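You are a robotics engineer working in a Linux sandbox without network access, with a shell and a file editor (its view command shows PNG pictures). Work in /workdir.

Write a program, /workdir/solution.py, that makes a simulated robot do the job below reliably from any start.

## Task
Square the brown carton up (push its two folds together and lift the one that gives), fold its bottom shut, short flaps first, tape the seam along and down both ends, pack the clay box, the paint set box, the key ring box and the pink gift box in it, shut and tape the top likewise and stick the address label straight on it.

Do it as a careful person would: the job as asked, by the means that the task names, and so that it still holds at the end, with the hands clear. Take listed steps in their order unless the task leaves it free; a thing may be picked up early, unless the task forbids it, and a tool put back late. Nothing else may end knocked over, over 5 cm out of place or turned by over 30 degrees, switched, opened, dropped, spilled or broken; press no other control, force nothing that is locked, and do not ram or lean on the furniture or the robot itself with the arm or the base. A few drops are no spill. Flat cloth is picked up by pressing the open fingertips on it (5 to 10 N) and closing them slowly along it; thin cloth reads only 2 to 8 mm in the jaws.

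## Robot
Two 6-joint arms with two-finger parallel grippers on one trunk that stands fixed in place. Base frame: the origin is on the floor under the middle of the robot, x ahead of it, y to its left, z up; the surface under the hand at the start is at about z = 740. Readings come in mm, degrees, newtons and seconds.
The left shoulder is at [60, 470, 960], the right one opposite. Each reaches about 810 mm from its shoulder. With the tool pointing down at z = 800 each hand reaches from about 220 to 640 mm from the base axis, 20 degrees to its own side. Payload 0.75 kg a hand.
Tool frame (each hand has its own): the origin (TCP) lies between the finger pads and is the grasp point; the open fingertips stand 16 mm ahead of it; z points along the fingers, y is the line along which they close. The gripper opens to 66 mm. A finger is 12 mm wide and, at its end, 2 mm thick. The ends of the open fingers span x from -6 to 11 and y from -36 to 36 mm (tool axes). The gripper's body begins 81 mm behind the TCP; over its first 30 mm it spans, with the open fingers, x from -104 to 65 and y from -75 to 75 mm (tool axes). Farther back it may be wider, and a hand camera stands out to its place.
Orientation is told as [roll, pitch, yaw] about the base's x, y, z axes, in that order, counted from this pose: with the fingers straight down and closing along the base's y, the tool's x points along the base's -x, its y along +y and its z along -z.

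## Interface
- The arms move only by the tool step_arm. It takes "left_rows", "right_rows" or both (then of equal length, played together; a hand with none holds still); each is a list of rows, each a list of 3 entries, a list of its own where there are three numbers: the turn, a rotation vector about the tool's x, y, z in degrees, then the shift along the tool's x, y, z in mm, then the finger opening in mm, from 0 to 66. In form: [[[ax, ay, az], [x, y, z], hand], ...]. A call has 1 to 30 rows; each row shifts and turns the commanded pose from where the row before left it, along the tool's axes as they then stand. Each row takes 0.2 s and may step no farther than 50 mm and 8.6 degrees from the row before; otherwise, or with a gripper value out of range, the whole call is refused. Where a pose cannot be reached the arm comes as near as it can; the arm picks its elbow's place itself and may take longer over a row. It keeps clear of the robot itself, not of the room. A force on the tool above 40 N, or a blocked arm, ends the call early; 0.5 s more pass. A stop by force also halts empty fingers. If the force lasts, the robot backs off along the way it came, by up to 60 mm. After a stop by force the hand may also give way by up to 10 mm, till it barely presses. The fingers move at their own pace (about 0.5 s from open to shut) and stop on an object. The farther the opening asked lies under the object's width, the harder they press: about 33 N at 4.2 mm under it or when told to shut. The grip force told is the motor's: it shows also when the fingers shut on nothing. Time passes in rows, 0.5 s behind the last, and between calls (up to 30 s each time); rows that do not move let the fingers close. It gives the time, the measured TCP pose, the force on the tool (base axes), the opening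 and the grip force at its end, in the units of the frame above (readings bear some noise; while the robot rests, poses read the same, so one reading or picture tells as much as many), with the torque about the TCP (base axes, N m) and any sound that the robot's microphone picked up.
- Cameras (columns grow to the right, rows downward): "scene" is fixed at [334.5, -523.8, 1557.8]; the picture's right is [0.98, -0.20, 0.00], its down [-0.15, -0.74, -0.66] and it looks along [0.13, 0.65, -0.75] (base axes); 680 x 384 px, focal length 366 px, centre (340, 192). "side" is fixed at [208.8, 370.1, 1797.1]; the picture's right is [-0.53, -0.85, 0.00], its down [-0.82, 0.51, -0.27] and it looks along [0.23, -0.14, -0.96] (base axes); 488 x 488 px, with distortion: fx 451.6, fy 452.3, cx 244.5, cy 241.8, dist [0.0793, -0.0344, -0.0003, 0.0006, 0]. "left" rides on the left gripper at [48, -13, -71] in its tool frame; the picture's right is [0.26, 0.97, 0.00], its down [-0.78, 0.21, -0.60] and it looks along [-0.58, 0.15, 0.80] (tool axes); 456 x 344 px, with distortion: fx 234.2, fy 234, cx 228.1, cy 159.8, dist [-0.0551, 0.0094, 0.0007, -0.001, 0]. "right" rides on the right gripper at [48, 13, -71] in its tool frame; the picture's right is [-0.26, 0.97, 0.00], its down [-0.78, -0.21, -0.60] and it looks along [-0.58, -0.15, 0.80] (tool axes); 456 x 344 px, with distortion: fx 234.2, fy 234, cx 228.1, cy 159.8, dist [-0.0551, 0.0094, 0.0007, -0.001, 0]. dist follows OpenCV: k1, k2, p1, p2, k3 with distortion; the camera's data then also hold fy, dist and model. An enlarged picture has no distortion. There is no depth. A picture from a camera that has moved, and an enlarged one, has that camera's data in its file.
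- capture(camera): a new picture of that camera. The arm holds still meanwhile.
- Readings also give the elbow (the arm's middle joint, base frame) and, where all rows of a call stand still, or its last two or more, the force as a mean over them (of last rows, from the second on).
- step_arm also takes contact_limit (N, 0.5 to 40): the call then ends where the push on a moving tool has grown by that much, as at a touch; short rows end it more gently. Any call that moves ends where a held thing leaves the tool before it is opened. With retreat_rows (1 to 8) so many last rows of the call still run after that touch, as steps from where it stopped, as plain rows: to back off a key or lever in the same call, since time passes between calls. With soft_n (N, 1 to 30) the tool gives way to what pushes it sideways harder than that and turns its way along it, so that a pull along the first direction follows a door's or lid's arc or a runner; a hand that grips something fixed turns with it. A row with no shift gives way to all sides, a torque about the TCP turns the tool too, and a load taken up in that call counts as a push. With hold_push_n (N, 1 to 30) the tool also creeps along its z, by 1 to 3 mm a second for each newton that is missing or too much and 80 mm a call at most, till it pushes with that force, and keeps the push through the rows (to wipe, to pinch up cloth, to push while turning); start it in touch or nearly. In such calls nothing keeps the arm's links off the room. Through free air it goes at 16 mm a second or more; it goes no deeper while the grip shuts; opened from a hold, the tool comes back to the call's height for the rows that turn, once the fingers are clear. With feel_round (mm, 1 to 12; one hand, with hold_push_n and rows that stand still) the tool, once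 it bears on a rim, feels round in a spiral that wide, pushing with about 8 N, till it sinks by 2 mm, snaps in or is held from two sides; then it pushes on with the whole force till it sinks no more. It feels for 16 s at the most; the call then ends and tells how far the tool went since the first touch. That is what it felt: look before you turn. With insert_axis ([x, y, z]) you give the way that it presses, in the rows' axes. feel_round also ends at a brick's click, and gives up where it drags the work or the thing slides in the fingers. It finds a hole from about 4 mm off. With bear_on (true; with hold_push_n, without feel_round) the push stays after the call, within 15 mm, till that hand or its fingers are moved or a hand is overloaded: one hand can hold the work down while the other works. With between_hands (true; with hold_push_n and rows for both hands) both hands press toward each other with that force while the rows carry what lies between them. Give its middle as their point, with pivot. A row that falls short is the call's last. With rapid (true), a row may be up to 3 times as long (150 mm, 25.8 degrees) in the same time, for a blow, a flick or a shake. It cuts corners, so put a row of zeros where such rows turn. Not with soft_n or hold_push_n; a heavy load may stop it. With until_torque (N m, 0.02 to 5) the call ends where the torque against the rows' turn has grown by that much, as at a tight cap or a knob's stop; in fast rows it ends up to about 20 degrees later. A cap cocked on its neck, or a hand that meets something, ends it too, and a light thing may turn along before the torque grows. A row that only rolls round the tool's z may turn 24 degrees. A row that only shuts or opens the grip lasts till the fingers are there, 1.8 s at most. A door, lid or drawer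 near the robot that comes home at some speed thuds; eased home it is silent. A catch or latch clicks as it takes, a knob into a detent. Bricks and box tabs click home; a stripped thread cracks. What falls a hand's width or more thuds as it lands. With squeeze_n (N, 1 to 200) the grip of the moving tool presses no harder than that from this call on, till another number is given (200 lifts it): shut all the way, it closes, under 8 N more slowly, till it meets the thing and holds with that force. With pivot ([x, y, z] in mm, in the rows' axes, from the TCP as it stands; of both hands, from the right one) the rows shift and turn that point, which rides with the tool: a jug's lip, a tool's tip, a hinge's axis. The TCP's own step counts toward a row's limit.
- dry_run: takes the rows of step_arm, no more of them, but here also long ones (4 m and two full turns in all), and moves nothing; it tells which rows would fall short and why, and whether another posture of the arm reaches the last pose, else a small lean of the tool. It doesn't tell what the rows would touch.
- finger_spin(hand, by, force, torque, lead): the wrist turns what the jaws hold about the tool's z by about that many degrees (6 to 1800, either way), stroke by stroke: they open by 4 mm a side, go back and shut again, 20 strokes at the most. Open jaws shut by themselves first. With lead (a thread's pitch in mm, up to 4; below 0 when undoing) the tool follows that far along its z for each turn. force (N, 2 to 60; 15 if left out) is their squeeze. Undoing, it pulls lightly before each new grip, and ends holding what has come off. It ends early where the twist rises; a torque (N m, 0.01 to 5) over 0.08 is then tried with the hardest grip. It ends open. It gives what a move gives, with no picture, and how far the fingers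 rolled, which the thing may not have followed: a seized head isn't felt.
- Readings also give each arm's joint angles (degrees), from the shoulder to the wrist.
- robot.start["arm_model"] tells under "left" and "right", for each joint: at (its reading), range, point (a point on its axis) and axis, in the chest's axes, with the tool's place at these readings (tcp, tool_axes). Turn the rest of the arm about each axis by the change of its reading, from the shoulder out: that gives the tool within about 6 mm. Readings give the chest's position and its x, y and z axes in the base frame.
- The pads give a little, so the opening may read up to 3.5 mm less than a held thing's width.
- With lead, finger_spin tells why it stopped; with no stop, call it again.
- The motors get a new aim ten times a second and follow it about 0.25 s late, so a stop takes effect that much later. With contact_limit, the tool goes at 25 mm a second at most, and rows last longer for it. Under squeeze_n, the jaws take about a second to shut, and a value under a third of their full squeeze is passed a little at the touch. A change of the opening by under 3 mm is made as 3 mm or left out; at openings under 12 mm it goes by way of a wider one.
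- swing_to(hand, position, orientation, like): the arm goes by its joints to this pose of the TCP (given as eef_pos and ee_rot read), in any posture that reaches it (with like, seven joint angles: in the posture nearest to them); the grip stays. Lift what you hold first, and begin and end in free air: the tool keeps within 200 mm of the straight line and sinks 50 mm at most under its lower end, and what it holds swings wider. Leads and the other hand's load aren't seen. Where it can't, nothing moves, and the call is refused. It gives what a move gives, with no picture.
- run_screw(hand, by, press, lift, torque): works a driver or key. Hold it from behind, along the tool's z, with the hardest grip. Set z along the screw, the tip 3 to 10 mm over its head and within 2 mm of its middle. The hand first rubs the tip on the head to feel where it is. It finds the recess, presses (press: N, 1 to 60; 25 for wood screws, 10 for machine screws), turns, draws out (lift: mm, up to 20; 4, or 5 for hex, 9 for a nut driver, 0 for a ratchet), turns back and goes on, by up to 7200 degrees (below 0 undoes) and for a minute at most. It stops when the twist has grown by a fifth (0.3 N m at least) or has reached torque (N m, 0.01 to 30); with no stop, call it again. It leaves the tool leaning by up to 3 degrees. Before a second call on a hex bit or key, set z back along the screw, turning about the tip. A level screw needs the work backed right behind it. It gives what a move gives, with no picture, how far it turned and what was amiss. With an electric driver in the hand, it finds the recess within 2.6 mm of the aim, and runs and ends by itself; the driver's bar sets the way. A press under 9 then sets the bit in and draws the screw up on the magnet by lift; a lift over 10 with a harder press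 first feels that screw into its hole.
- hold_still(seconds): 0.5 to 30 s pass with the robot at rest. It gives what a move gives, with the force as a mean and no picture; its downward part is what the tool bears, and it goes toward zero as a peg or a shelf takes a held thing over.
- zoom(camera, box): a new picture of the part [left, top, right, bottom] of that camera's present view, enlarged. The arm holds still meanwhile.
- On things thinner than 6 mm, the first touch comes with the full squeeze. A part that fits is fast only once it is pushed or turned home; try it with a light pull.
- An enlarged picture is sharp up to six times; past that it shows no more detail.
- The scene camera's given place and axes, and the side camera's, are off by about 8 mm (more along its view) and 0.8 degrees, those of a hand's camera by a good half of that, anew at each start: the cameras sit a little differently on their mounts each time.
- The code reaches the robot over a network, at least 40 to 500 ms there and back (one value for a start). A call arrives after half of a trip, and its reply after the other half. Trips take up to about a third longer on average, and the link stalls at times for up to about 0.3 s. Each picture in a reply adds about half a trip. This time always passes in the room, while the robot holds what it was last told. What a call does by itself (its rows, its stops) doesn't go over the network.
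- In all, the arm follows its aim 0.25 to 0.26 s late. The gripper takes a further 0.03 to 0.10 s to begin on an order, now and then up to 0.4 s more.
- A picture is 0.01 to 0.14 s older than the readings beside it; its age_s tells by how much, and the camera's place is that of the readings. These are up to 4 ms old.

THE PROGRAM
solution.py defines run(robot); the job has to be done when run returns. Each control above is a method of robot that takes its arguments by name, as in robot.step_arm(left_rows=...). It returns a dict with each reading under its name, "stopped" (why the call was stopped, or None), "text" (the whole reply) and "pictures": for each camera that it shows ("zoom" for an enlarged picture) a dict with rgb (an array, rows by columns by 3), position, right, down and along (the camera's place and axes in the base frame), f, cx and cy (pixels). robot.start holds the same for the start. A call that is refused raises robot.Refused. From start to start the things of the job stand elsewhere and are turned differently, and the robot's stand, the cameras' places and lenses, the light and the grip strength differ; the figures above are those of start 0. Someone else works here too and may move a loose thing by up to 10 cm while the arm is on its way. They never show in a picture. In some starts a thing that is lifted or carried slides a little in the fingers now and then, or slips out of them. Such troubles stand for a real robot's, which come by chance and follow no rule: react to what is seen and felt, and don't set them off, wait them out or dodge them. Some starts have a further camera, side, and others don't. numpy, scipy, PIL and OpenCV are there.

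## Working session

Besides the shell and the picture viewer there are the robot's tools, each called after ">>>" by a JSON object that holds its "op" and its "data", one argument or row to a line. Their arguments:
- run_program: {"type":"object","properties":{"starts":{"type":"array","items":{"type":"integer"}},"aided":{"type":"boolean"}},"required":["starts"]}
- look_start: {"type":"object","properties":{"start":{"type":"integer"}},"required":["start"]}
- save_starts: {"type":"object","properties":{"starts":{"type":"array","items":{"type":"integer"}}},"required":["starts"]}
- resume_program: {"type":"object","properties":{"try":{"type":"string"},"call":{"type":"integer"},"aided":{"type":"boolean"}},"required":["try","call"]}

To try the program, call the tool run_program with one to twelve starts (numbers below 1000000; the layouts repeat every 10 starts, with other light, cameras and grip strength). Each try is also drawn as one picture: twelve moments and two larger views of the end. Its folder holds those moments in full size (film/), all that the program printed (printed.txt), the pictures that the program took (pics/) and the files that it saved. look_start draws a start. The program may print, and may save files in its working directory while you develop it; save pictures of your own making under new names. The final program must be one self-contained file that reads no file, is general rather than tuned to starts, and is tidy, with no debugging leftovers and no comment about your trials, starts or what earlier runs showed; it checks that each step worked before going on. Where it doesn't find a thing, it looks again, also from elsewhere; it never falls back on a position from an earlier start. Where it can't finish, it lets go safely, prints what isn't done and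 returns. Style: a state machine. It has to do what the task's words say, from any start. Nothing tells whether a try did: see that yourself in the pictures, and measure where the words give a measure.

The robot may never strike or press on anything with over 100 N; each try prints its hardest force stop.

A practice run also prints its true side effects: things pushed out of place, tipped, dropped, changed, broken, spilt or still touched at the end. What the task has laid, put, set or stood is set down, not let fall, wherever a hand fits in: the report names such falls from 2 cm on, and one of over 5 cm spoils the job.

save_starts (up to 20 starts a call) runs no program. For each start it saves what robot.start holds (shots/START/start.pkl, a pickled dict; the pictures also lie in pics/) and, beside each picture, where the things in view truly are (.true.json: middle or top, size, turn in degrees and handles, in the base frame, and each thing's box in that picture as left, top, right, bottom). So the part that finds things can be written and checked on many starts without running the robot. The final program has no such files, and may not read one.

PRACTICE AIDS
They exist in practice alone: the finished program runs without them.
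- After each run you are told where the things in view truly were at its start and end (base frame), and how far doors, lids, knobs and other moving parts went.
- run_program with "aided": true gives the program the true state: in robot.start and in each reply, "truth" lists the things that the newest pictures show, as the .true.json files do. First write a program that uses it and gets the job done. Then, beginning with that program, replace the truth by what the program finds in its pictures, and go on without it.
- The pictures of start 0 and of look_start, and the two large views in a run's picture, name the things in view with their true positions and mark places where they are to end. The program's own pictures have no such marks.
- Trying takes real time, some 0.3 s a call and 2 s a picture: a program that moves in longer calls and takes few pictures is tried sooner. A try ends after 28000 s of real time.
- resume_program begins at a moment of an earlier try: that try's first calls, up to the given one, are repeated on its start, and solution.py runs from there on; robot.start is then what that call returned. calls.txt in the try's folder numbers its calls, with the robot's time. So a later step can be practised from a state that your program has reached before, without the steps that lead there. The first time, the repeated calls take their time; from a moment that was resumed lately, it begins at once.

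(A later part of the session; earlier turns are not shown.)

```bash
cd /workdir; sed -n 1336,1590p solution.py; sed -n 1985,2049p solution.py
```

```text
    # ---- squaring up

    def elbow_room(self, pairs):
        blocks = [block for name, block in self.obstacles.items() if name not in (CARTON, GUN)]
        return min(clearance(pose, blocks) for pair in pairs for pose in pair)

    def opened_place(self, aside):
        """Where the carton is to lie once it is open."""
        x, y = max(395, self.front + 90), self.place[LABEL][1]
        places = [Carton(LYING, x, y + dy, 90, 2) for dy in range(270, 229, -8)]
        return max(places, key=lambda place: min(14, self.elbow_room(chisels(place, a, aside) for a in (60, 100))))

    def room_to_open(self, flat, goal, aside):
        """How far the card and both hands stay from all else if the carton is squared up from this place."""
        rim = flat.block.centre + lattice(-flat.block.half, flat.block.half, 25) @ flat.block.R.T
        return min([self.elbow_room(opening_path(flat, goal, aside, (2, 20, 35)) + [chisels(flat, 2, aside, 7)])]
                   + [block.distance(rim, 2).min() + 2 for block in self.blocks(but=(CARTON, GUN))[1:]])

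    def slide(self):
        """Drag the flat carton to where both hands have room at its folds."""
        flat = self.see_carton(*[self.carton.folded(skew=skew) for skew in (2, 25, 50, 75)])
        if flat.skew > 56:
            return self.stand_up
        opened = {aside: self.opened_place(aside) for aside in (0, -15, -30)}

        def room(place, aside):
            return self.room_to_open(place, opened[aside], aside)

        self.aside = max(opened, key=lambda aside: min(room(flat, aside), 10) + aside / 30)
        if room(flat, self.aside) > 5 or flat.skew > 18 or self.drags == 3:
            return self.square
        places = [(Carton(LYING, x, flat.centre[1] + dy, turn, 2), aside) for aside in (0, -30) for turn in (82, 90, 98)
                  for x in np.arange(max(345, self.front + 30), flat.centre[0] + 15, 12) for dy in range(-36, 37, 9)]
        goal, aside = max(places, key=lambda place: min(room(*place), 16)
                          - norm((place[0].numbers - flat.numbers)[:3] * (1, 1, 2)) / 60)
        if room(goal, aside) < room(flat, self.aside) + 3:
            return self.square
        for side, pose in zip(SIDES, pressers(flat, 0, 60)):
            self.go(side, pose)
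        self.move_both(pressers(flat, 0, 8), pressers(flat, 10), step=8)
        self.move_both(pressers(flat.toward(goal, .1), 10, 0, flat), pressers(goal, 10, 0, flat), step=5, turn=1)
        self.move_both(pressers(goal, 0, 3), pressers(goal, 0, 60), step=12)
        self.expect(goal)
        self.drags += 1
        return self.slide

    def chisel_edges(self):
        return np.array([self.arm[side].point(edge) for side, edge in zip(SIDES, CHISEL_EDGES)])

    def part_walls(self):
        """Start the flat carton opening. Its walls part only if the fingertips bear at the height of the hinges."""
        flat, aside = self.carton, self.aside

        def span():
            return norm(np.subtract(*self.chisel_edges()))

        def let_go(complaint):
            self.move_both(chisels(flat, 2, aside, 2, lifts, 0), chisels(flat, 2, aside, 7, lifts + 60, 0), step=8)
            raise Trouble(complaint)

        self.move_both(chisels(flat, 2, aside, 7, (8, 2), 0), step=12)
        self.move_both(chisels(flat, 2, aside, 7, (-4, -12), 0), step=2.5)
        self.table_error = self.chisel_edges()[:, 2] - TABLE - (1.9, .5)
        lifts = self.table_error + (0, (-.4, -1.6, .8)[self.tries % 3])
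        self.move_both(chisels(flat, 2, aside, 7, lifts + (2, 3), 0), chisels(flat, 2, aside, 6, lifts, 0), step=3)
        self.settle(*SIDES, within=1)
        self.move_both(chisels(flat, 2, aside, -2.5, lifts, 0), chisels(flat, 2, aside, -2.5, lifts, .3), step=2)
        if span() < LENGTH + WIDTH - 7:
            let_go('a fingertip has missed its fold')
        effort = min(1.4, 1.2 + self.tries / 10)
        self.move_both(chisels(flat, 2, aside, 0, lifts, effort))
        closed = span()
        self.move_both(*[chisels(flat, angle, aside, 0, lifts, np.interp(angle, (10, 21), (effort, 1)))
                         for angle in (2.5, 3, 3.5, *range(4, 22))])
        if closed < LENGTH + WIDTH - 12 or not 3 < closed - span() < 16:
            self.move_both(*[chisels(flat, angle, aside, 0, lifts, .3 + angle / 60) for angle in range(20, 1, -2)])
            let_go('the walls did not part')

    def square(self):
        """Push the folds together, lift the one that gives, and bend the walls past square so that they stay open."""
        flat, goal, aside = self.carton, self.opened_place(self.aside), self.aside
        first, self.drags = flat.skew if flat.skew > 7 else 2, 0
        for side, pose in zip(SIDES, chisels(flat, first, aside, 7, (60, 60), 0)):
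            self.go(side, pose)
        if first == 2:
            self.part_walls()
        else:
            lifts = self.table_error + (0, first / 20)
            self.move_both(chisels(flat, first, aside, 7, lifts, 0), step=8)
            self.settle(*SIDES)
            self.move_both(chisels(flat, first, aside, -2, lifts, .3), step=2)
        self.move_both(*opening_path(flat, goal, aside, np.arange(max(first, 20) + 2, 102, 2.5), self.table_error))
        self.shift(LEFT, goal.t * 12 + Z * 12, goal.t * 30 + Z * 60, goal.t * 70 + Z * 70, step=12)
        self.move(RIGHT, *[chisels(goal, angle, aside)[1] for angle in (*range(104, 133, 4), *range(128, 99, -4))])
        self.move(RIGHT, *[chisels(goal, angle, aside, 2, (0, -3), 0)[1] for angle in range(96, 71, -3)], step=4)
        self.shift(RIGHT, Z * 50 - goal.t * 40)
        self.expect(goal.folded(skew=74))
        return self.slide

    def stand_up(self):
        """Pinch the top wall by its bottom flap and tip the tube on end, bottom up."""
        lying = self.carton
        goal = Carton(UPTURNED, max(385, self.front + 60), 32, 108, lying.skew)
        start = lying.point(70 - WIDTH * cos(lying.skew), -47, TABLE + CARD + WIDTH * sin(lying.skew) + CARD / 2)
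        end = goal.point(70 - WIDTH / 2 * cos(goal.skew), WIDTH / 2 * sin(goal.skew) + CARD / 2, goal.short_hinge - 1)

        def hand(point, pitch, jaw, carton=lying):
            return placed(point, axes_zx(carton.w * cos(pitch) - Z * sin(pitch), carton.t), jaw)

        self.park(RIGHT)
        self.go(LEFT, hand(start - lying.w * 110 + Z * 60, 18, 44))
        way = (95, 18), (22, 15), (0, 7)
        self.move(LEFT, *[hand(start - lying.w * back, pitch, 44) for back, pitch in way], step=12)
        self.grip(LEFT, 0)
        check(1 < self.left.opening < 8, 'the wall is not between the fingers')
        self.expect(goal, lying, lying.folded(skew=35))
        path = []
        for share in np.linspace(0, 1, 18):
            pitch = 7 + 83 * share
            point = (start + (end - start) * share) * (1, 1, 0) + Z * (TABLE + 14 + 172 * sin(pitch) + 150 * cos(pitch))
            path.append(hand(point, pitch, 0, lying.toward(goal, share)))
        self.move(LEFT, *path, step=12, turn=4)
        self.move(LEFT, hand(end, 90, 0, goal), step=4)
        self.grip(LEFT, 24)
        self.move(LEFT, hand(end + Z * 40, 90, 24, goal),
                  placed(end + Z * 100 + goal.t * 20, axes_zx(leaning(goal.t, 20), goal.t)), step=10)
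        return self.true_up

    def true_up(self):
        """Twist the skewed tube past square, so that it springs back to nearly square."""
        carton = self.see_carton(self.carton.folded(skew=84))
        if carton.stance == LYING:
            return self.slide
        if carton.skew > 81:
            self.done.add(SQUARED)
            return self.crease
        for side, pose in zip(SIDES, end_holders(carton, carton.skew, 36)):
            self.go(side, raised(side, pose, 105))
        self.move_both([pose.shifted(Z * 60) for pose in end_holders(carton, carton.skew, 36)],
                       end_holders(carton, carton.skew, 36), *[end_holders(carton, carton.skew, 0)] * 3, step=12)
        check(all(1 < arm.opening < 8 for arm in self.arm.values()), 'an end wall is not between the fingers')
        self.move_both(end_holders(carton, 120 if carton.skew < 77 else 128, 0), end_holders(carton, 90, 0), turn=3)
        out = [pose.shifted(Z * 60) for pose in end_holders(carton, 90, 36)]
        away = [raised(*hand, 45) for hand in zip(SIDES, out)]
        self.move_both(*[end_holders(carton, 90, 36)] * 3, out, away, step=12)
        self.expect(carton.folded(skew=84))
        return self.true_up

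    # ---- folding an end shut

    def taping_place(self):
        """Where the right arm stretches alike to both ends, and the gun's roll clears the label feeder."""
        for shift in range(0, 40, 3):
            along = vec(-.8, .6) * (5 + shift / 2) * (self.carton.stance == UPRIGHT)
            x, y = vec(max(420, self.front + 68), self.place[LABEL][1] + 218 + shift) + along
            place = Carton(self.carton.stance, x, y, 141 + shift / 16, *self.carton.numbers[3:])
            way_of_roll = place.point(np.arange(-260, -110, 5)[:, None], 0, place.top - 60)
            if self.obstacles[LABEL].distance(way_of_roll).min() > 36:
                break
        return place

    def crease(self):
        """Fold both short flaps right against their walls, so that they stay flat, and carry the carton to the tape."""
        carton, goal = self.carton, self.taping_place()
        for side, pose in zip(SIDES, straddlers(carton, -52, -55)):
            self.go(side, raised(side, pose, 50))
        way = ((-48, -55), (-38, -55), (-10, -48), (6, -30), (9, 0), (9, 32))
        self.move_both(*[straddlers(carton, inside, depth) for inside, depth in way], step=9)
        self.move_both(*[straddlers(carton, 4, 32, 0)] * 4)
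        check(all(4.5 < arm.opening < 14 for arm in self.arm.values()), 'a short flap is not folded against its wall')
        self.move_both(*[straddlers(carton.toward(goal, k), 4, 32 - 4 * (k < 1), 0) for k in np.linspace(0, 1, 9)],
                       step=9, turn=3)
        out = straddlers(goal, 9, -10)
        away = [raised(*hand, 80, 20) for hand in zip(SIDES, out)]
        self.move_both(*[straddlers(goal, 9, 32)] * 3, out, away, step=12)
        self.expect(goal.folded(100, carton.flaps[1], 100, carton.flaps[3]))
        return self.shut

    def take_between_hands(self, z, turn):
        carton = self.carton
        for side, pose, bent in zip(SIDES, flippers(carton, z + 28, turn, 25, 45, 0), (1, -1)):
            self.go(side, pose, bent)
        self.move_both(flippers(carton, z + 4, turn, 28, 25, 0), flippers(carton, z, turn, 28, 3, 0), step=6)
        self.move_both(flippers(carton, z, turn, 28, 0, 4), flippers(carton, z, turn, 28), step=2)

    def release_between_hands(self, z):
        carton = self.carton
        self.move_both(flippers(carton, z, 180, 27, 2, 0), flippers(carton, z + 13, 180, 27, 30, 0), step=5)
        self.move_both(flippers(carton, z + 80, 180, 20, 60, 0))

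    def realign(self):
        """Slide a half-shut carton that has been pushed away back to the tape."""
        goal, z = self.taping_place(), max(TABLE + 79, WAIST[self.carton.stance] - 20)
        self.take_between_hands(z, 180)
        self.move_both(flippers(goal, z + 3, 180, 28), flippers(goal, z, 180, 28), step=5, turn=1.5)
        self.expect(goal)
        self.release_between_hands(z)
        return self.shut

    def fold_long_flaps(self):
        """Both flaps go down at once, so that the pushes cancel; if one is far ahead, it goes first and is leant on."""
        carton, firsts = self.carton, dict(zip(SIDES, self.carton.flaps[1::2]))

        def hand(side, share, off=-2):
            turned = (92 - firsts[side]) * share
            angle = firsts[side] + turned
            if carton.stance == UPTURNED and abs(firsts[side]) < 15:
                radius, push = np.interp(angle, (55, 90), (59, 50)), min(FIRST_FOLD_PUSH, 2 + .6 * turned)
            else:
                radius = np.interp(angle, (-55, -24, 90), (65, 54, 50))
                push = min(FOLD_PUSH, 1 + turned / 10) + 5 * ramp(angle, 84, 92)
            return folder(carton, side, angle, radius, off, push * (off < 0))

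        ready = [folder(carton, side, first - 17, 88) if first < -25 else folder(carton, side, first, 66, 24)
                 for side, first in firsts.items()]
        for side, pose in zip(SIDES, ready):
            self.go(side, raised(side, pose, 50, 12))
        self.move_both(ready, step=12)
        self.move_both([hand(side, 0, 4) for side in SIDES], step=6)
        behind, ahead = sorted(SIDES, key=firsts.get)
        shares = np.linspace(0, 1, 4 + max(0, int(92 - firsts[behind]) // 4))[1:]
        if firsts[ahead] - firsts[behind] < 25:
            self.move_both(*[[hand(side, share) for side in SIDES] for share in shares])
        else:
            self.move(ahead, *[hand(ahead, share) for share in shares], folder(carton, ahead, 92, 50, -2, 24))
            self.move(behind, *[hand(behind, share) for share in shares])
            self.move_both([hand(side, 1) for side in SIDES])
        for side, arm in self.arm.items():
            lag = (arm.pose.p - arm.aim.p) @ carton.w * -MIRROR[side]
            check(arm.point(TIP)[2] < carton.top + 9 and -22 < lag < 14, 'the long flaps do not go down')

    def shut(self):
        """Fold both long flaps down, and hand them over to the left hand alone."""
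        angles, ends = (-58, -22, 14, 48), vec((250,), (-150,))
        carton = self.see_carton(*[self.carton.folded(100, back, 100, front) for back in angles for front in angles])
        if norm(carton.point(ends, 0, 0) - self.taping_place().point(ends, 0, 0), axis=1).max() > 24:
            return self.realign if min(carton.flaps) > -25 else self.crease
        self.fold_long_flaps()
        self.move(LEFT, *[folder(carton, LEFT, angle) for angle in range(85, 10, -10)])
        self.shift(LEFT, carton.w * 20 + Z * 35)
        self.expect(carton.folded(100, max(42, carton.flaps[1]), 100, 90))
        carton = self.see_carton(carton.folded(100, 0, 100, 90), carton.folded(100, -50, 100, 90), sides=(LEFT,))
        check(carton.flaps[1] > 20 and carton.flaps[3] > 70, 'a long flap has not folded')
        self.go(LEFT, seam_holder(carton, 32, 88))
        self.move(LEFT, seam_holder(carton, 32, 43), seam_holder(carton, 10, 24, 5), seam_holder(carton, 0, 6, 9),
                  seam_holder(carton, 0, 2, 24), step=6)
        self.shift(RIGHT, ZERO, Z * 40 - carton.w * 60)
        self.expect(carton.folded(100, 90, 100, 90))
        check(self.left.point(TIP)[2] < carton.top + 8, 'the long flaps are not held shut')
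        return self.fetch_gun

    # ---- taping

    def hold_gun(self, grasp):
            if arm.postures(arm.aim.shifted(way), np.sign(arm.posture[4])):
                self.shift(side, way, step=8)

    def recover(self):
        """Get the hands clear, and go back to a state that begins with a look."""
        for side, name in ((RIGHT, GUN), (LEFT, self.unpacked and self.unpacked[0])):
            arm = self.arm[side]
            if arm.has_dropped:
                self.note(name, vec(*arm.pose.p[:2], *self.place[name][2:]))
                arm.load, arm.held, arm.spot, self.grasp = NO_LOAD, EMPTY, TIP, None
        if len(self.left.held):
            self.shift(LEFT, Z * max(0, 985 - self.left.aim.p[2]), step=10)
            return self.put_box
        if self.grasp:
            if self.right.posture[4] < 0:
                s = (self.right.point(self.right.spot) - self.carton.centre) @ self.carton.t
                if s < -115:
                    self.rear_gun()
                self.shift(RIGHT, self.carton.t * 15 * (s > 110), Z * max(0, 45 - self.roller_height()), step=5)
            self.withdraw(LEFT)
            self.park(LEFT)
            return self.return_gun
        for side in (RIGHT, LEFT):
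            self.withdraw(side)
        self.park(*SIDES)
        return self.resumption

    def let_go(self):
        """Set down what is still held, and leave the hands clear."""
        for side, arm in self.arm.items():
            with suppress(Trouble):
                if len(arm.held):
                    self.shift(side, Z * (TABLE + 20 - arm.aim.p[2]), step=5, contact_limit=12)
            with suppress(Trouble):
                self.withdraw(side)

    def run(self):
        """Go from state to state. After a mishap, recover and go back; give up on a step that keeps failing."""
        back_to = {self.square: self.slide, self.stand_up: self.true_up, self.crease: self.true_up,
                   self.flip: self.spread, self.take_box: self.inspect_box, self.put_box: self.inspect_box,
                   self.see_label: self.fetch_label, self.lay_label: self.press_label}
        back_to.update(dict.fromkeys((self.realign, self.fetch_gun, self.tape_first_end, self.tape_seam,
                                      self.tape_last_end, self.return_gun, self.inspect_tape), self.shut))
        visits, failures = Counter(), Counter()
        while self.state:
            state, step = self.state, (self.state, len(self.done), len(self.unpacked))
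            visits[step] += 1
            self.tries = failures[step]
            if self.tries > 6 or visits[step] > 20:
                self.let_go()
                break
            try:
                self.state = state()
            except Trouble as trouble:
                print(f'{state.__name__}: {trouble}')
                failures[step] += 1
                if state != self.recover:
                    self.resumption = back_to.get(state, state)
                self.state = self.recover
        undone = [goal for goal in GOALS if goal not in self.done]
        print('Not done: ' + '; '.join(undone) if undone else 'All done.')


def run(robot):
    Job(robot).run()
```

```bash
cd /workdir; ls runs/125_start133/pics | grep png | sort -n | tail -40 | tr '\n' ' '; ls runs/125_start133/film
```

```text
416_zoom.png 418_left.png 421_left.png 424_left.png 435_left.png 436_zoom.png 437_zoom.png 439_left.png 441_left.png 443_right.png 444_zoom.png 445_zoom.png 466_left.png 468_right.png 469_zoom.png 470_zoom.png 491_left.png 493_right.png 494_zoom.png 495_zoom.png 516_left.png 518_right.png 519_zoom.png 520_zoom.png 541_left.png 543_right.png 544_zoom.png 545_zoom.png 565_left.png 568_right.png 569_zoom.png 570_zoom.png 590_left.png 592_right.png 593_zoom.png 594_zoom.png 615_left.png 617_right.png 618_zoom.png 619_zoom.png 00_0s.png
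01_40s.png
02_88s.png
03_117s.png
04_177s.png
05_252s.png
06_364s.png
07_504s.png
08_697s.png
09_817s.png
10_958s.png
11_1106s.png
```

```bash
cd /workdir; cat dev/mos.py; cat dev/wrap.py dev/wrap2.py; cat dev/mk.sh; P=runs/125_start133/pics; python3 dev/mos.py 4 400 $P/441_left.png $P/443_right.png $P/444_zoom.png $P/445_zoom.png $P/466_left.png $P/468_right.png $P/469_zoom.png $P/470_zoom.png $P/615_left.png $P/617_right.png $P/618_zoom.png $P/619_zoom.png
```

```text
import sys, cv2, numpy as np, glob, os
# usage: mos.py cols width file...   (files relative to the newest run unless they exist)
cols, w = int(sys.argv[1]), int(sys.argv[2])
run = os.environ.get('RUN')
run = glob.glob(f'/workdir/runs/{run}_*')[0] if run else sorted(glob.glob('/workdir/runs/*'), key=lambda p:int(os.path.basename(p).split('_')[0]))[-1]
fs = []
for a in sys.argv[3:]:
    g = sorted(glob.glob(a)) or sorted(glob.glob(f'{run}/{a}')) or sorted(glob.glob(f'{run}/{a}.png')) or sorted(glob.glob(f'{run}/{a}.jpg'))
    fs += g
ims = []
for f in fs:
    im = cv2.imread(f)
    if im is None: continue
    im = cv2.resize(im, (w, int(im.shape[0]*w/im.shape[1])), interpolation=cv2.INTER_AREA if im.shape[1]>w else cv2.INTER_CUBIC)
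    t = os.path.basename(f)[:-4]
    if len(set(os.path.dirname(x) for x in fs))>1: t = f.split('/runs/')[-1].split('/')[0]+' '+t
    cv2.putText(im, t, (4,14), 0, 0.45, (0,0,0), 3); cv2.putText(im, t, (4,14), 0, 0.45, (0,255,255), 1)
    ims.append(im)
rows = []
for i in range(0, len(ims), cols):
    r = ims[i:i+cols]; h = max(x.shape[0] for x in r)
    r = [np.pad(x, ((0,h-x.shape[0]),(0,0),(0,0))) for x in r] + [np.zeros((h,w,3),np.uint8)]*(cols-len(r))
    rows.append(np.hstack(r))
cv2.imwrite('/workdir/pics/m.png', np.vstack(rows)); print(run, len(ims), np.vstack(rows).shape)


# ---- development wrapper ----
import pickle, os, sys, glob, time, traceback, io
np.set_printoptions(precision=1, suppress=True, linewidth=220)
class _U(pickle.Unpickler):
    def find_class(s, m, n): return globals()[n] if m == '_sol' else super().find_class(m, n)
import types
_m = types.ModuleType('_sol'); sys.modules['_sol'] = _m
for _k, _v in list(globals().items()):
    if isinstance(_v, (type, types.FunctionType)) and getattr(_v, '__module__', None) == globals().get('__name__', 'builtins') or _k in ('Pose', 'Fit', 'Edges'):
        _v.__module__ = '_sol'; setattr(_m, _k, _v)
_D = dict(n=0, truth={}, seen=[], state='', k=0, t=0)
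_log = open('log.txt', 'a')
def log(*a): print(_D['n'], *a, file=_log, flush=True)
_call = Arms.call
def _dev_call(s, name, **kw):
    _D['n'] += 1
    try: r = _call(s, name, **kw)
    except Trouble as e:
        log('!!', name, type(e).__name__, e, [(a.side[0], a.pose.p) for a in s.arm.values()]); _notes(s.reply); raise
    if 'time_s' in r: _D['t'] = r['time_s']; _notes(r)
    if r.get('pictures'):
        _D['pic'] = list(r['pictures'].values())[0]; _D['seen'] = r.get('truth', [])
        for t in _D['seen']: _D['truth'][t['name']] = t
    return r
def _notes(r):
    for ln in r['text'].split('\n'):
        if not ln.startswith(('left_', 'right_', 'time_s', 'chest', 'stops so far', 'head pan', 'right joints', 'left joints')) and ln != r['stopped']: log('  NOTE', ln[:200])
Arms.call = _dev_call
_prepared = Rig.prepared
def _dev_prepared(s, view):
    v = _prepared(s, view); v.n = _D['n']
    if "pic" in _D and "DRY" not in os.environ:
        p = dict(_D['pic']); p['rgb'] = cv2.imencode('.png', p['rgb'])[1]
        with open('views.pkl', 'ab') as f:
            pickle.dump(dict(n=_D['n'], state=_D['state'], camera=v.camera, pic=p, pose=tuple(v.pose[:2]), blind=cv2.imencode('.png', v.blind)[1], truth=_D['seen'],
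                             reply={k: x for k, x in s.reply.items() if k not in ('pictures', 'truth', 'text', 'arm_model')}, tool={h: tuple(a.pose[:2]) for h, a in s.arm.items()}), f)
    return v
Rig.prepared = _dev_prepared
def rep(rig, tag, *hs):
    for h in hs or SIDES:
        a = rig.arm[h]; log(tag, h[0], 'p', a.pose.p, 'err', a.pose.p-a.aim.p, 'F', rig.reply[h+'_force'], 'o', a.opening, 'q', a.q.round())

# ---- development driver ----
def _cart(c): return np.round(c.numbers, 1)
def _truth(*names):
    out = []
    for t in _D['seen']:
        n = t['name']
        if n == 'brown carton': out.append(f"C{t['centre']} y{t['yaw']} t{t['tilt']}")
        elif n.startswith('brown carton') and t.get('now'): out.append(''.join(w[0] for w in n.replace('back', 'Back').split()[2:])+'=%d' % t['now'])
        elif any(k in n for k in names) and 'centre' in t: out.append(f"{n[:9]}{t['centre']} y{t.get('yaw')} t{t.get('tilt')}")
    return ' '.join(out)
_fit = fit
def fit(views, model, x, *a, **k):
    r = _fit(views, model, x, *a, **k); log('   fit', len(views), r.x[:8], 'doubt', r.doubt[:4], 'share %.2f' % r.share, r.count); return r
_see = Job.see_carton
def _dev_see(s, *a, **k):
    try: return _see(s, *a, **k)
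    finally: log('   truth', _truth())
Job.see_carton = _dev_see
_note = Job.note
def _dev_note(s, name, x):
    t = _D['truth'].get({GUN: 'red tape gun', BOARD: 'order ware board'}.get(name, name), {}); log('   note', name, x, t.get('centre'), t.get('yaw')); return _note(s, name, x)
Job.note = _dev_note
_part = Job.part_walls
def _dev_part(s):
    try: _part(s)
    finally: log('   table_error', s.table_error)
Job.part_walls = _dev_part
_play = Arms.play
SLOW = {}
def _dev_play(s, paths, **k):
    n = SLOW.get(_D['state']); f = sys._getframe(1)
    if n and f.f_code.co_name != 'go_posture' and not k:
        count = max(map(len, paths.values()))
        for i in range(0, count, n):
            _dev_play1(s, {h: p[min(i, len(p)-1):i+n] for h, p in paths.items()})
            for cam in s.fixed: s.picture(cam) if cam == 'scene' else None
            log('      ', _truth()); s.close_ups(s.carton.block.centre+Z*80, 420)
    else: _dev_play1(s, paths, **k)
def _dev_play1(s, paths, **k):
    try: return _play(s, paths, **k)
    finally:
        f = sys._getframe(1); names = []
        while f and f.f_code.co_name not in (_D['state'], 'part_walls', 'press_wall', 'fold_long_flaps'): names.append(f.f_code.co_name); f = f.f_back
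        if 'go_posture' not in names:
            log('  L%d' % (f.f_lineno if f else 0), *['%s e%s o%.1f F%s q%s' % (h[0], (s.arm[h].pose.p-s.arm[h].aim.p), s.arm[h].opening, np.round(s.reply[h+'_force']).astype(int), s.arm[h].q[[2, 4]].round().astype(int)) for h in paths])
Arms.play = _dev_play

STATES = 'calibrate survey slide square stand_up true_up crease realign shut fetch_gun tape_first_end tape_seam tape_last_end return_gun inspect_tape flip spread take_box put_box inspect_box fetch_label see_label lay_label press_label recover'.split()
_gaps = Job.tape_gaps
def _dev_gaps(s):
    g = _gaps(s); log('   gaps', g); return g
Job.tape_gaps = _dev_gaps
def _save(job, state):
    d = {k: (('M', v.__name__) if isinstance(v, types.MethodType) else v) for k, v in job.__dict__.items() if k not in ('robot', 'reply', 'fixed')}
    pickle.dump((d, state, {k: v for k, v in _D.items() if k != 'pic'}), open('ck_%d_%s_%.1f.pkl' % (_D['n'], state, _D['t']), 'wb'))
def _begin(robot):
    if robot.start.get('time_s', 0) > 0:
        job = Job.__new__(Job); job.robot = robot; job.reply = robot.start; job.__dict__.update({k: v for k, v in Job(type('R', (), dict(start=pickle.load(open(glob.glob('/workdir/runs/*/start.pkl')[0], 'rb'))))).__dict__.items() if k not in ('robot', 'reply')})
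        fs = [f for f in sorted(glob.glob('/workdir/runs/*/ck_*_*.pkl'), key=os.path.getmtime) if abs(float(f.split('_')[-1][:-4])-robot.start['time_s']) < 4]
        def _miss(f):
            try: a = pickle.load(open(f, 'rb'))[0]['arm']
            except Exception: return 1e9
            return sum(np.abs(a[h].reading-np.delete(robot.start[h+'_joint angles'], 2)).sum() for h in SIDES)+abs(float(f.split('_')[-1][:-4])-robot.start['time_s'])*.3
        fs = sorted(fs, key=lambda f: -_miss(f))
        d, state, D = pickle.load(open(fs[-1], 'rb')); _D.update(D); log('resumed', fs[-1])
        job.__dict__.update({k: getattr(job, v[1]) if isinstance(v, tuple) and len(v) == 2 and isinstance(v[0], str) and v[0] == 'M' else v for k, v in d.items()})
        if 'fixed' not in d: job.fixed = {n: View(n, p) for n, p in pickle.load(open(_D['start'], 'rb'))['pictures'].items() if n not in SIDES}
        else: _D['start'] = sorted(glob.glob('/workdir/runs/*_' + os.path.dirname(fs[-1]).split('_')[-1] + '/start.pkl'))[-1]
        if 'packed' in d: job.unpacked = [b for b in BOXES if b not in d['packed']]
        job.state = getattr(job, {'pack': 'take_box'}.get(state, state)); return job
    job = Job(robot); pickle.dump(dict(robot.start), open('start.pkl', 'wb')); _D['start'] = os.path.abspath('start.pkl')
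    return job
class _Halt(Exception): pass
def _hook(name):
    f = getattr(Job, name)
    def g(s):
        _D['state'] = name; log('STATE', name, 't', _D['t'], 'tries', s.tries)
        if _D['n']: _save(s, name)
        if name == STOP or (name, s.carton and s.carton.stance) == STOP or _D.get('fails', 0) > MAXFAIL: raise _Halt
        try: return f(s)
        except Exception as e:
            log('FAILED', name, repr(e), traceback.format_exc().split('\n')[-8:] if not isinstance(e, Trouble) else ''); _D['fails'] = _D.get('fails', 0)+1
            raise
    g.__name__ = name; setattr(Job, name, g)
import re
for _n in STATES: _hook(_n)
MAXFAIL = 3
def run(robot):
    job = _begin(robot); _D['fails'] = 0
    try: job.run()
    except _Halt: pass
    except Exception as e: print('CRASH', repr(e)[:200]); log(traceback.format_exc())
    try:
        for cam in job.fixed: job.picture(cam); log('END', _truth('box', 'label', 'gun'))
        if job.carton: job.close_ups(job.carton.block.centre, 520)
    except Exception as e: log(repr(e))
    print('ended in', _D['state'])
STOP = None
def _true_grasp(s):
    t = _D['truth'].get('red tape gun')
    if not t or 'DRY' in os.environ: return None
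    hand = s.right.pose; v = hand.R.T@(vec(*t['centre'])-vec(*t['handles'][0]))
    sl = math.degrees(math.atan2(v[0], v[2])); give = math.degrees(math.atan2(-v[1], math.hypot(v[0], v[2])))-10.25
    G = Grasp(sl, 0, 0, give).gun.R; nip = G.T@(NIP-(hand.R.T@(vec(*t['centre'])-hand.p)-G@vec(48.5, 17, 0)))
    return vec(sl, nip[0], nip[2], give, nip[1])
_see_grasp = Job.see_grasp
def _dev_see_grasp(s, *a, **k):
    _see_grasp(s, *a, **k); s.picture(RIGHT); t = _true_grasp(s); log('   grasp', np.array(s.grasp), 'true', t, 'o', s.right.opening, 'grip', s.reply['right_grip_force'])
    if TRUE_GRASP and t is not None: s.hold_gun(Grasp(*t[:3]))
Job.see_grasp = _dev_see_grasp
TRUE_GRASP = TRUE_ROLLER = False
_roll = Job.roll
def _dev_roll(s, *a, **k):
    _roll(s, *a, **k); c = s.carton; r = s.right.point(s.right.spot)-c.centre
    rip = 'RIP'*s.heard('rip'); tr = ''; reply = s.reply
    if TRUE_ROLLER and 'DRY' not in os.environ and (norm(s.right.aim.push) > 3 or len(a) > 2):
        s.picture('scene'); t = _true_grasp(s); G = Grasp(*t[:4]); p = s.right.point(G.point(ROLLER)+G.gun.R@(-Y*t[4]))-c.centre
        T = _D['truth']; a_, b_ = (vec(*T['brown carton %s wall' % k]['centre'])-c.centre for k in ('left', 'right'))
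        seam = np.interp(p@c.t, (b_@c.t, a_@c.t), (b_@c.w, a_@c.w)); seen = {t['name'] for t in _D['seen']}
        tr = 'TRUE s %.0f w %.0f z %.0f sl %.1f give %.1f slid %.0f' % (p@c.t-(a_+b_)@c.t/2, p@c.w-seam, p[2]-c.top, t[0], t[3], t[1])
        tr += ' seam %.0f,%.0f ds %.0f' % (b_@c.w, a_@c.w, (a_+b_)@c.t/2)+''.join(' !'+k[-9:-5] for k in ('red tape gun', 'brown carton left wall', 'brown carton right wall') if k not in seen)
    s.reply = reply
    if 'DRY' not in os.environ: log('      roller s %.0f w %.0f z %.0f' % (r@c.t, r@c.w, r[2]-c.top), 'aim', np.array(a[-1][:3], float), 'push %.1f F %.1f' % (norm(s.right.aim.push), abs(s.right.pressing(c.t))), 'give %.1f' % s.grasp.give, 'dq', (s.right.q-s.right.posture)[[0, 1, 5]], 'o', s.right.opening, tr, rip)
Job.roll = _dev_roll
#!/bin/bash
cd /workdir/dev; cat src/*.py "$@" > ../solution.py
/workdir/runs/125_start130 12 (1200, 1600, 3)
```

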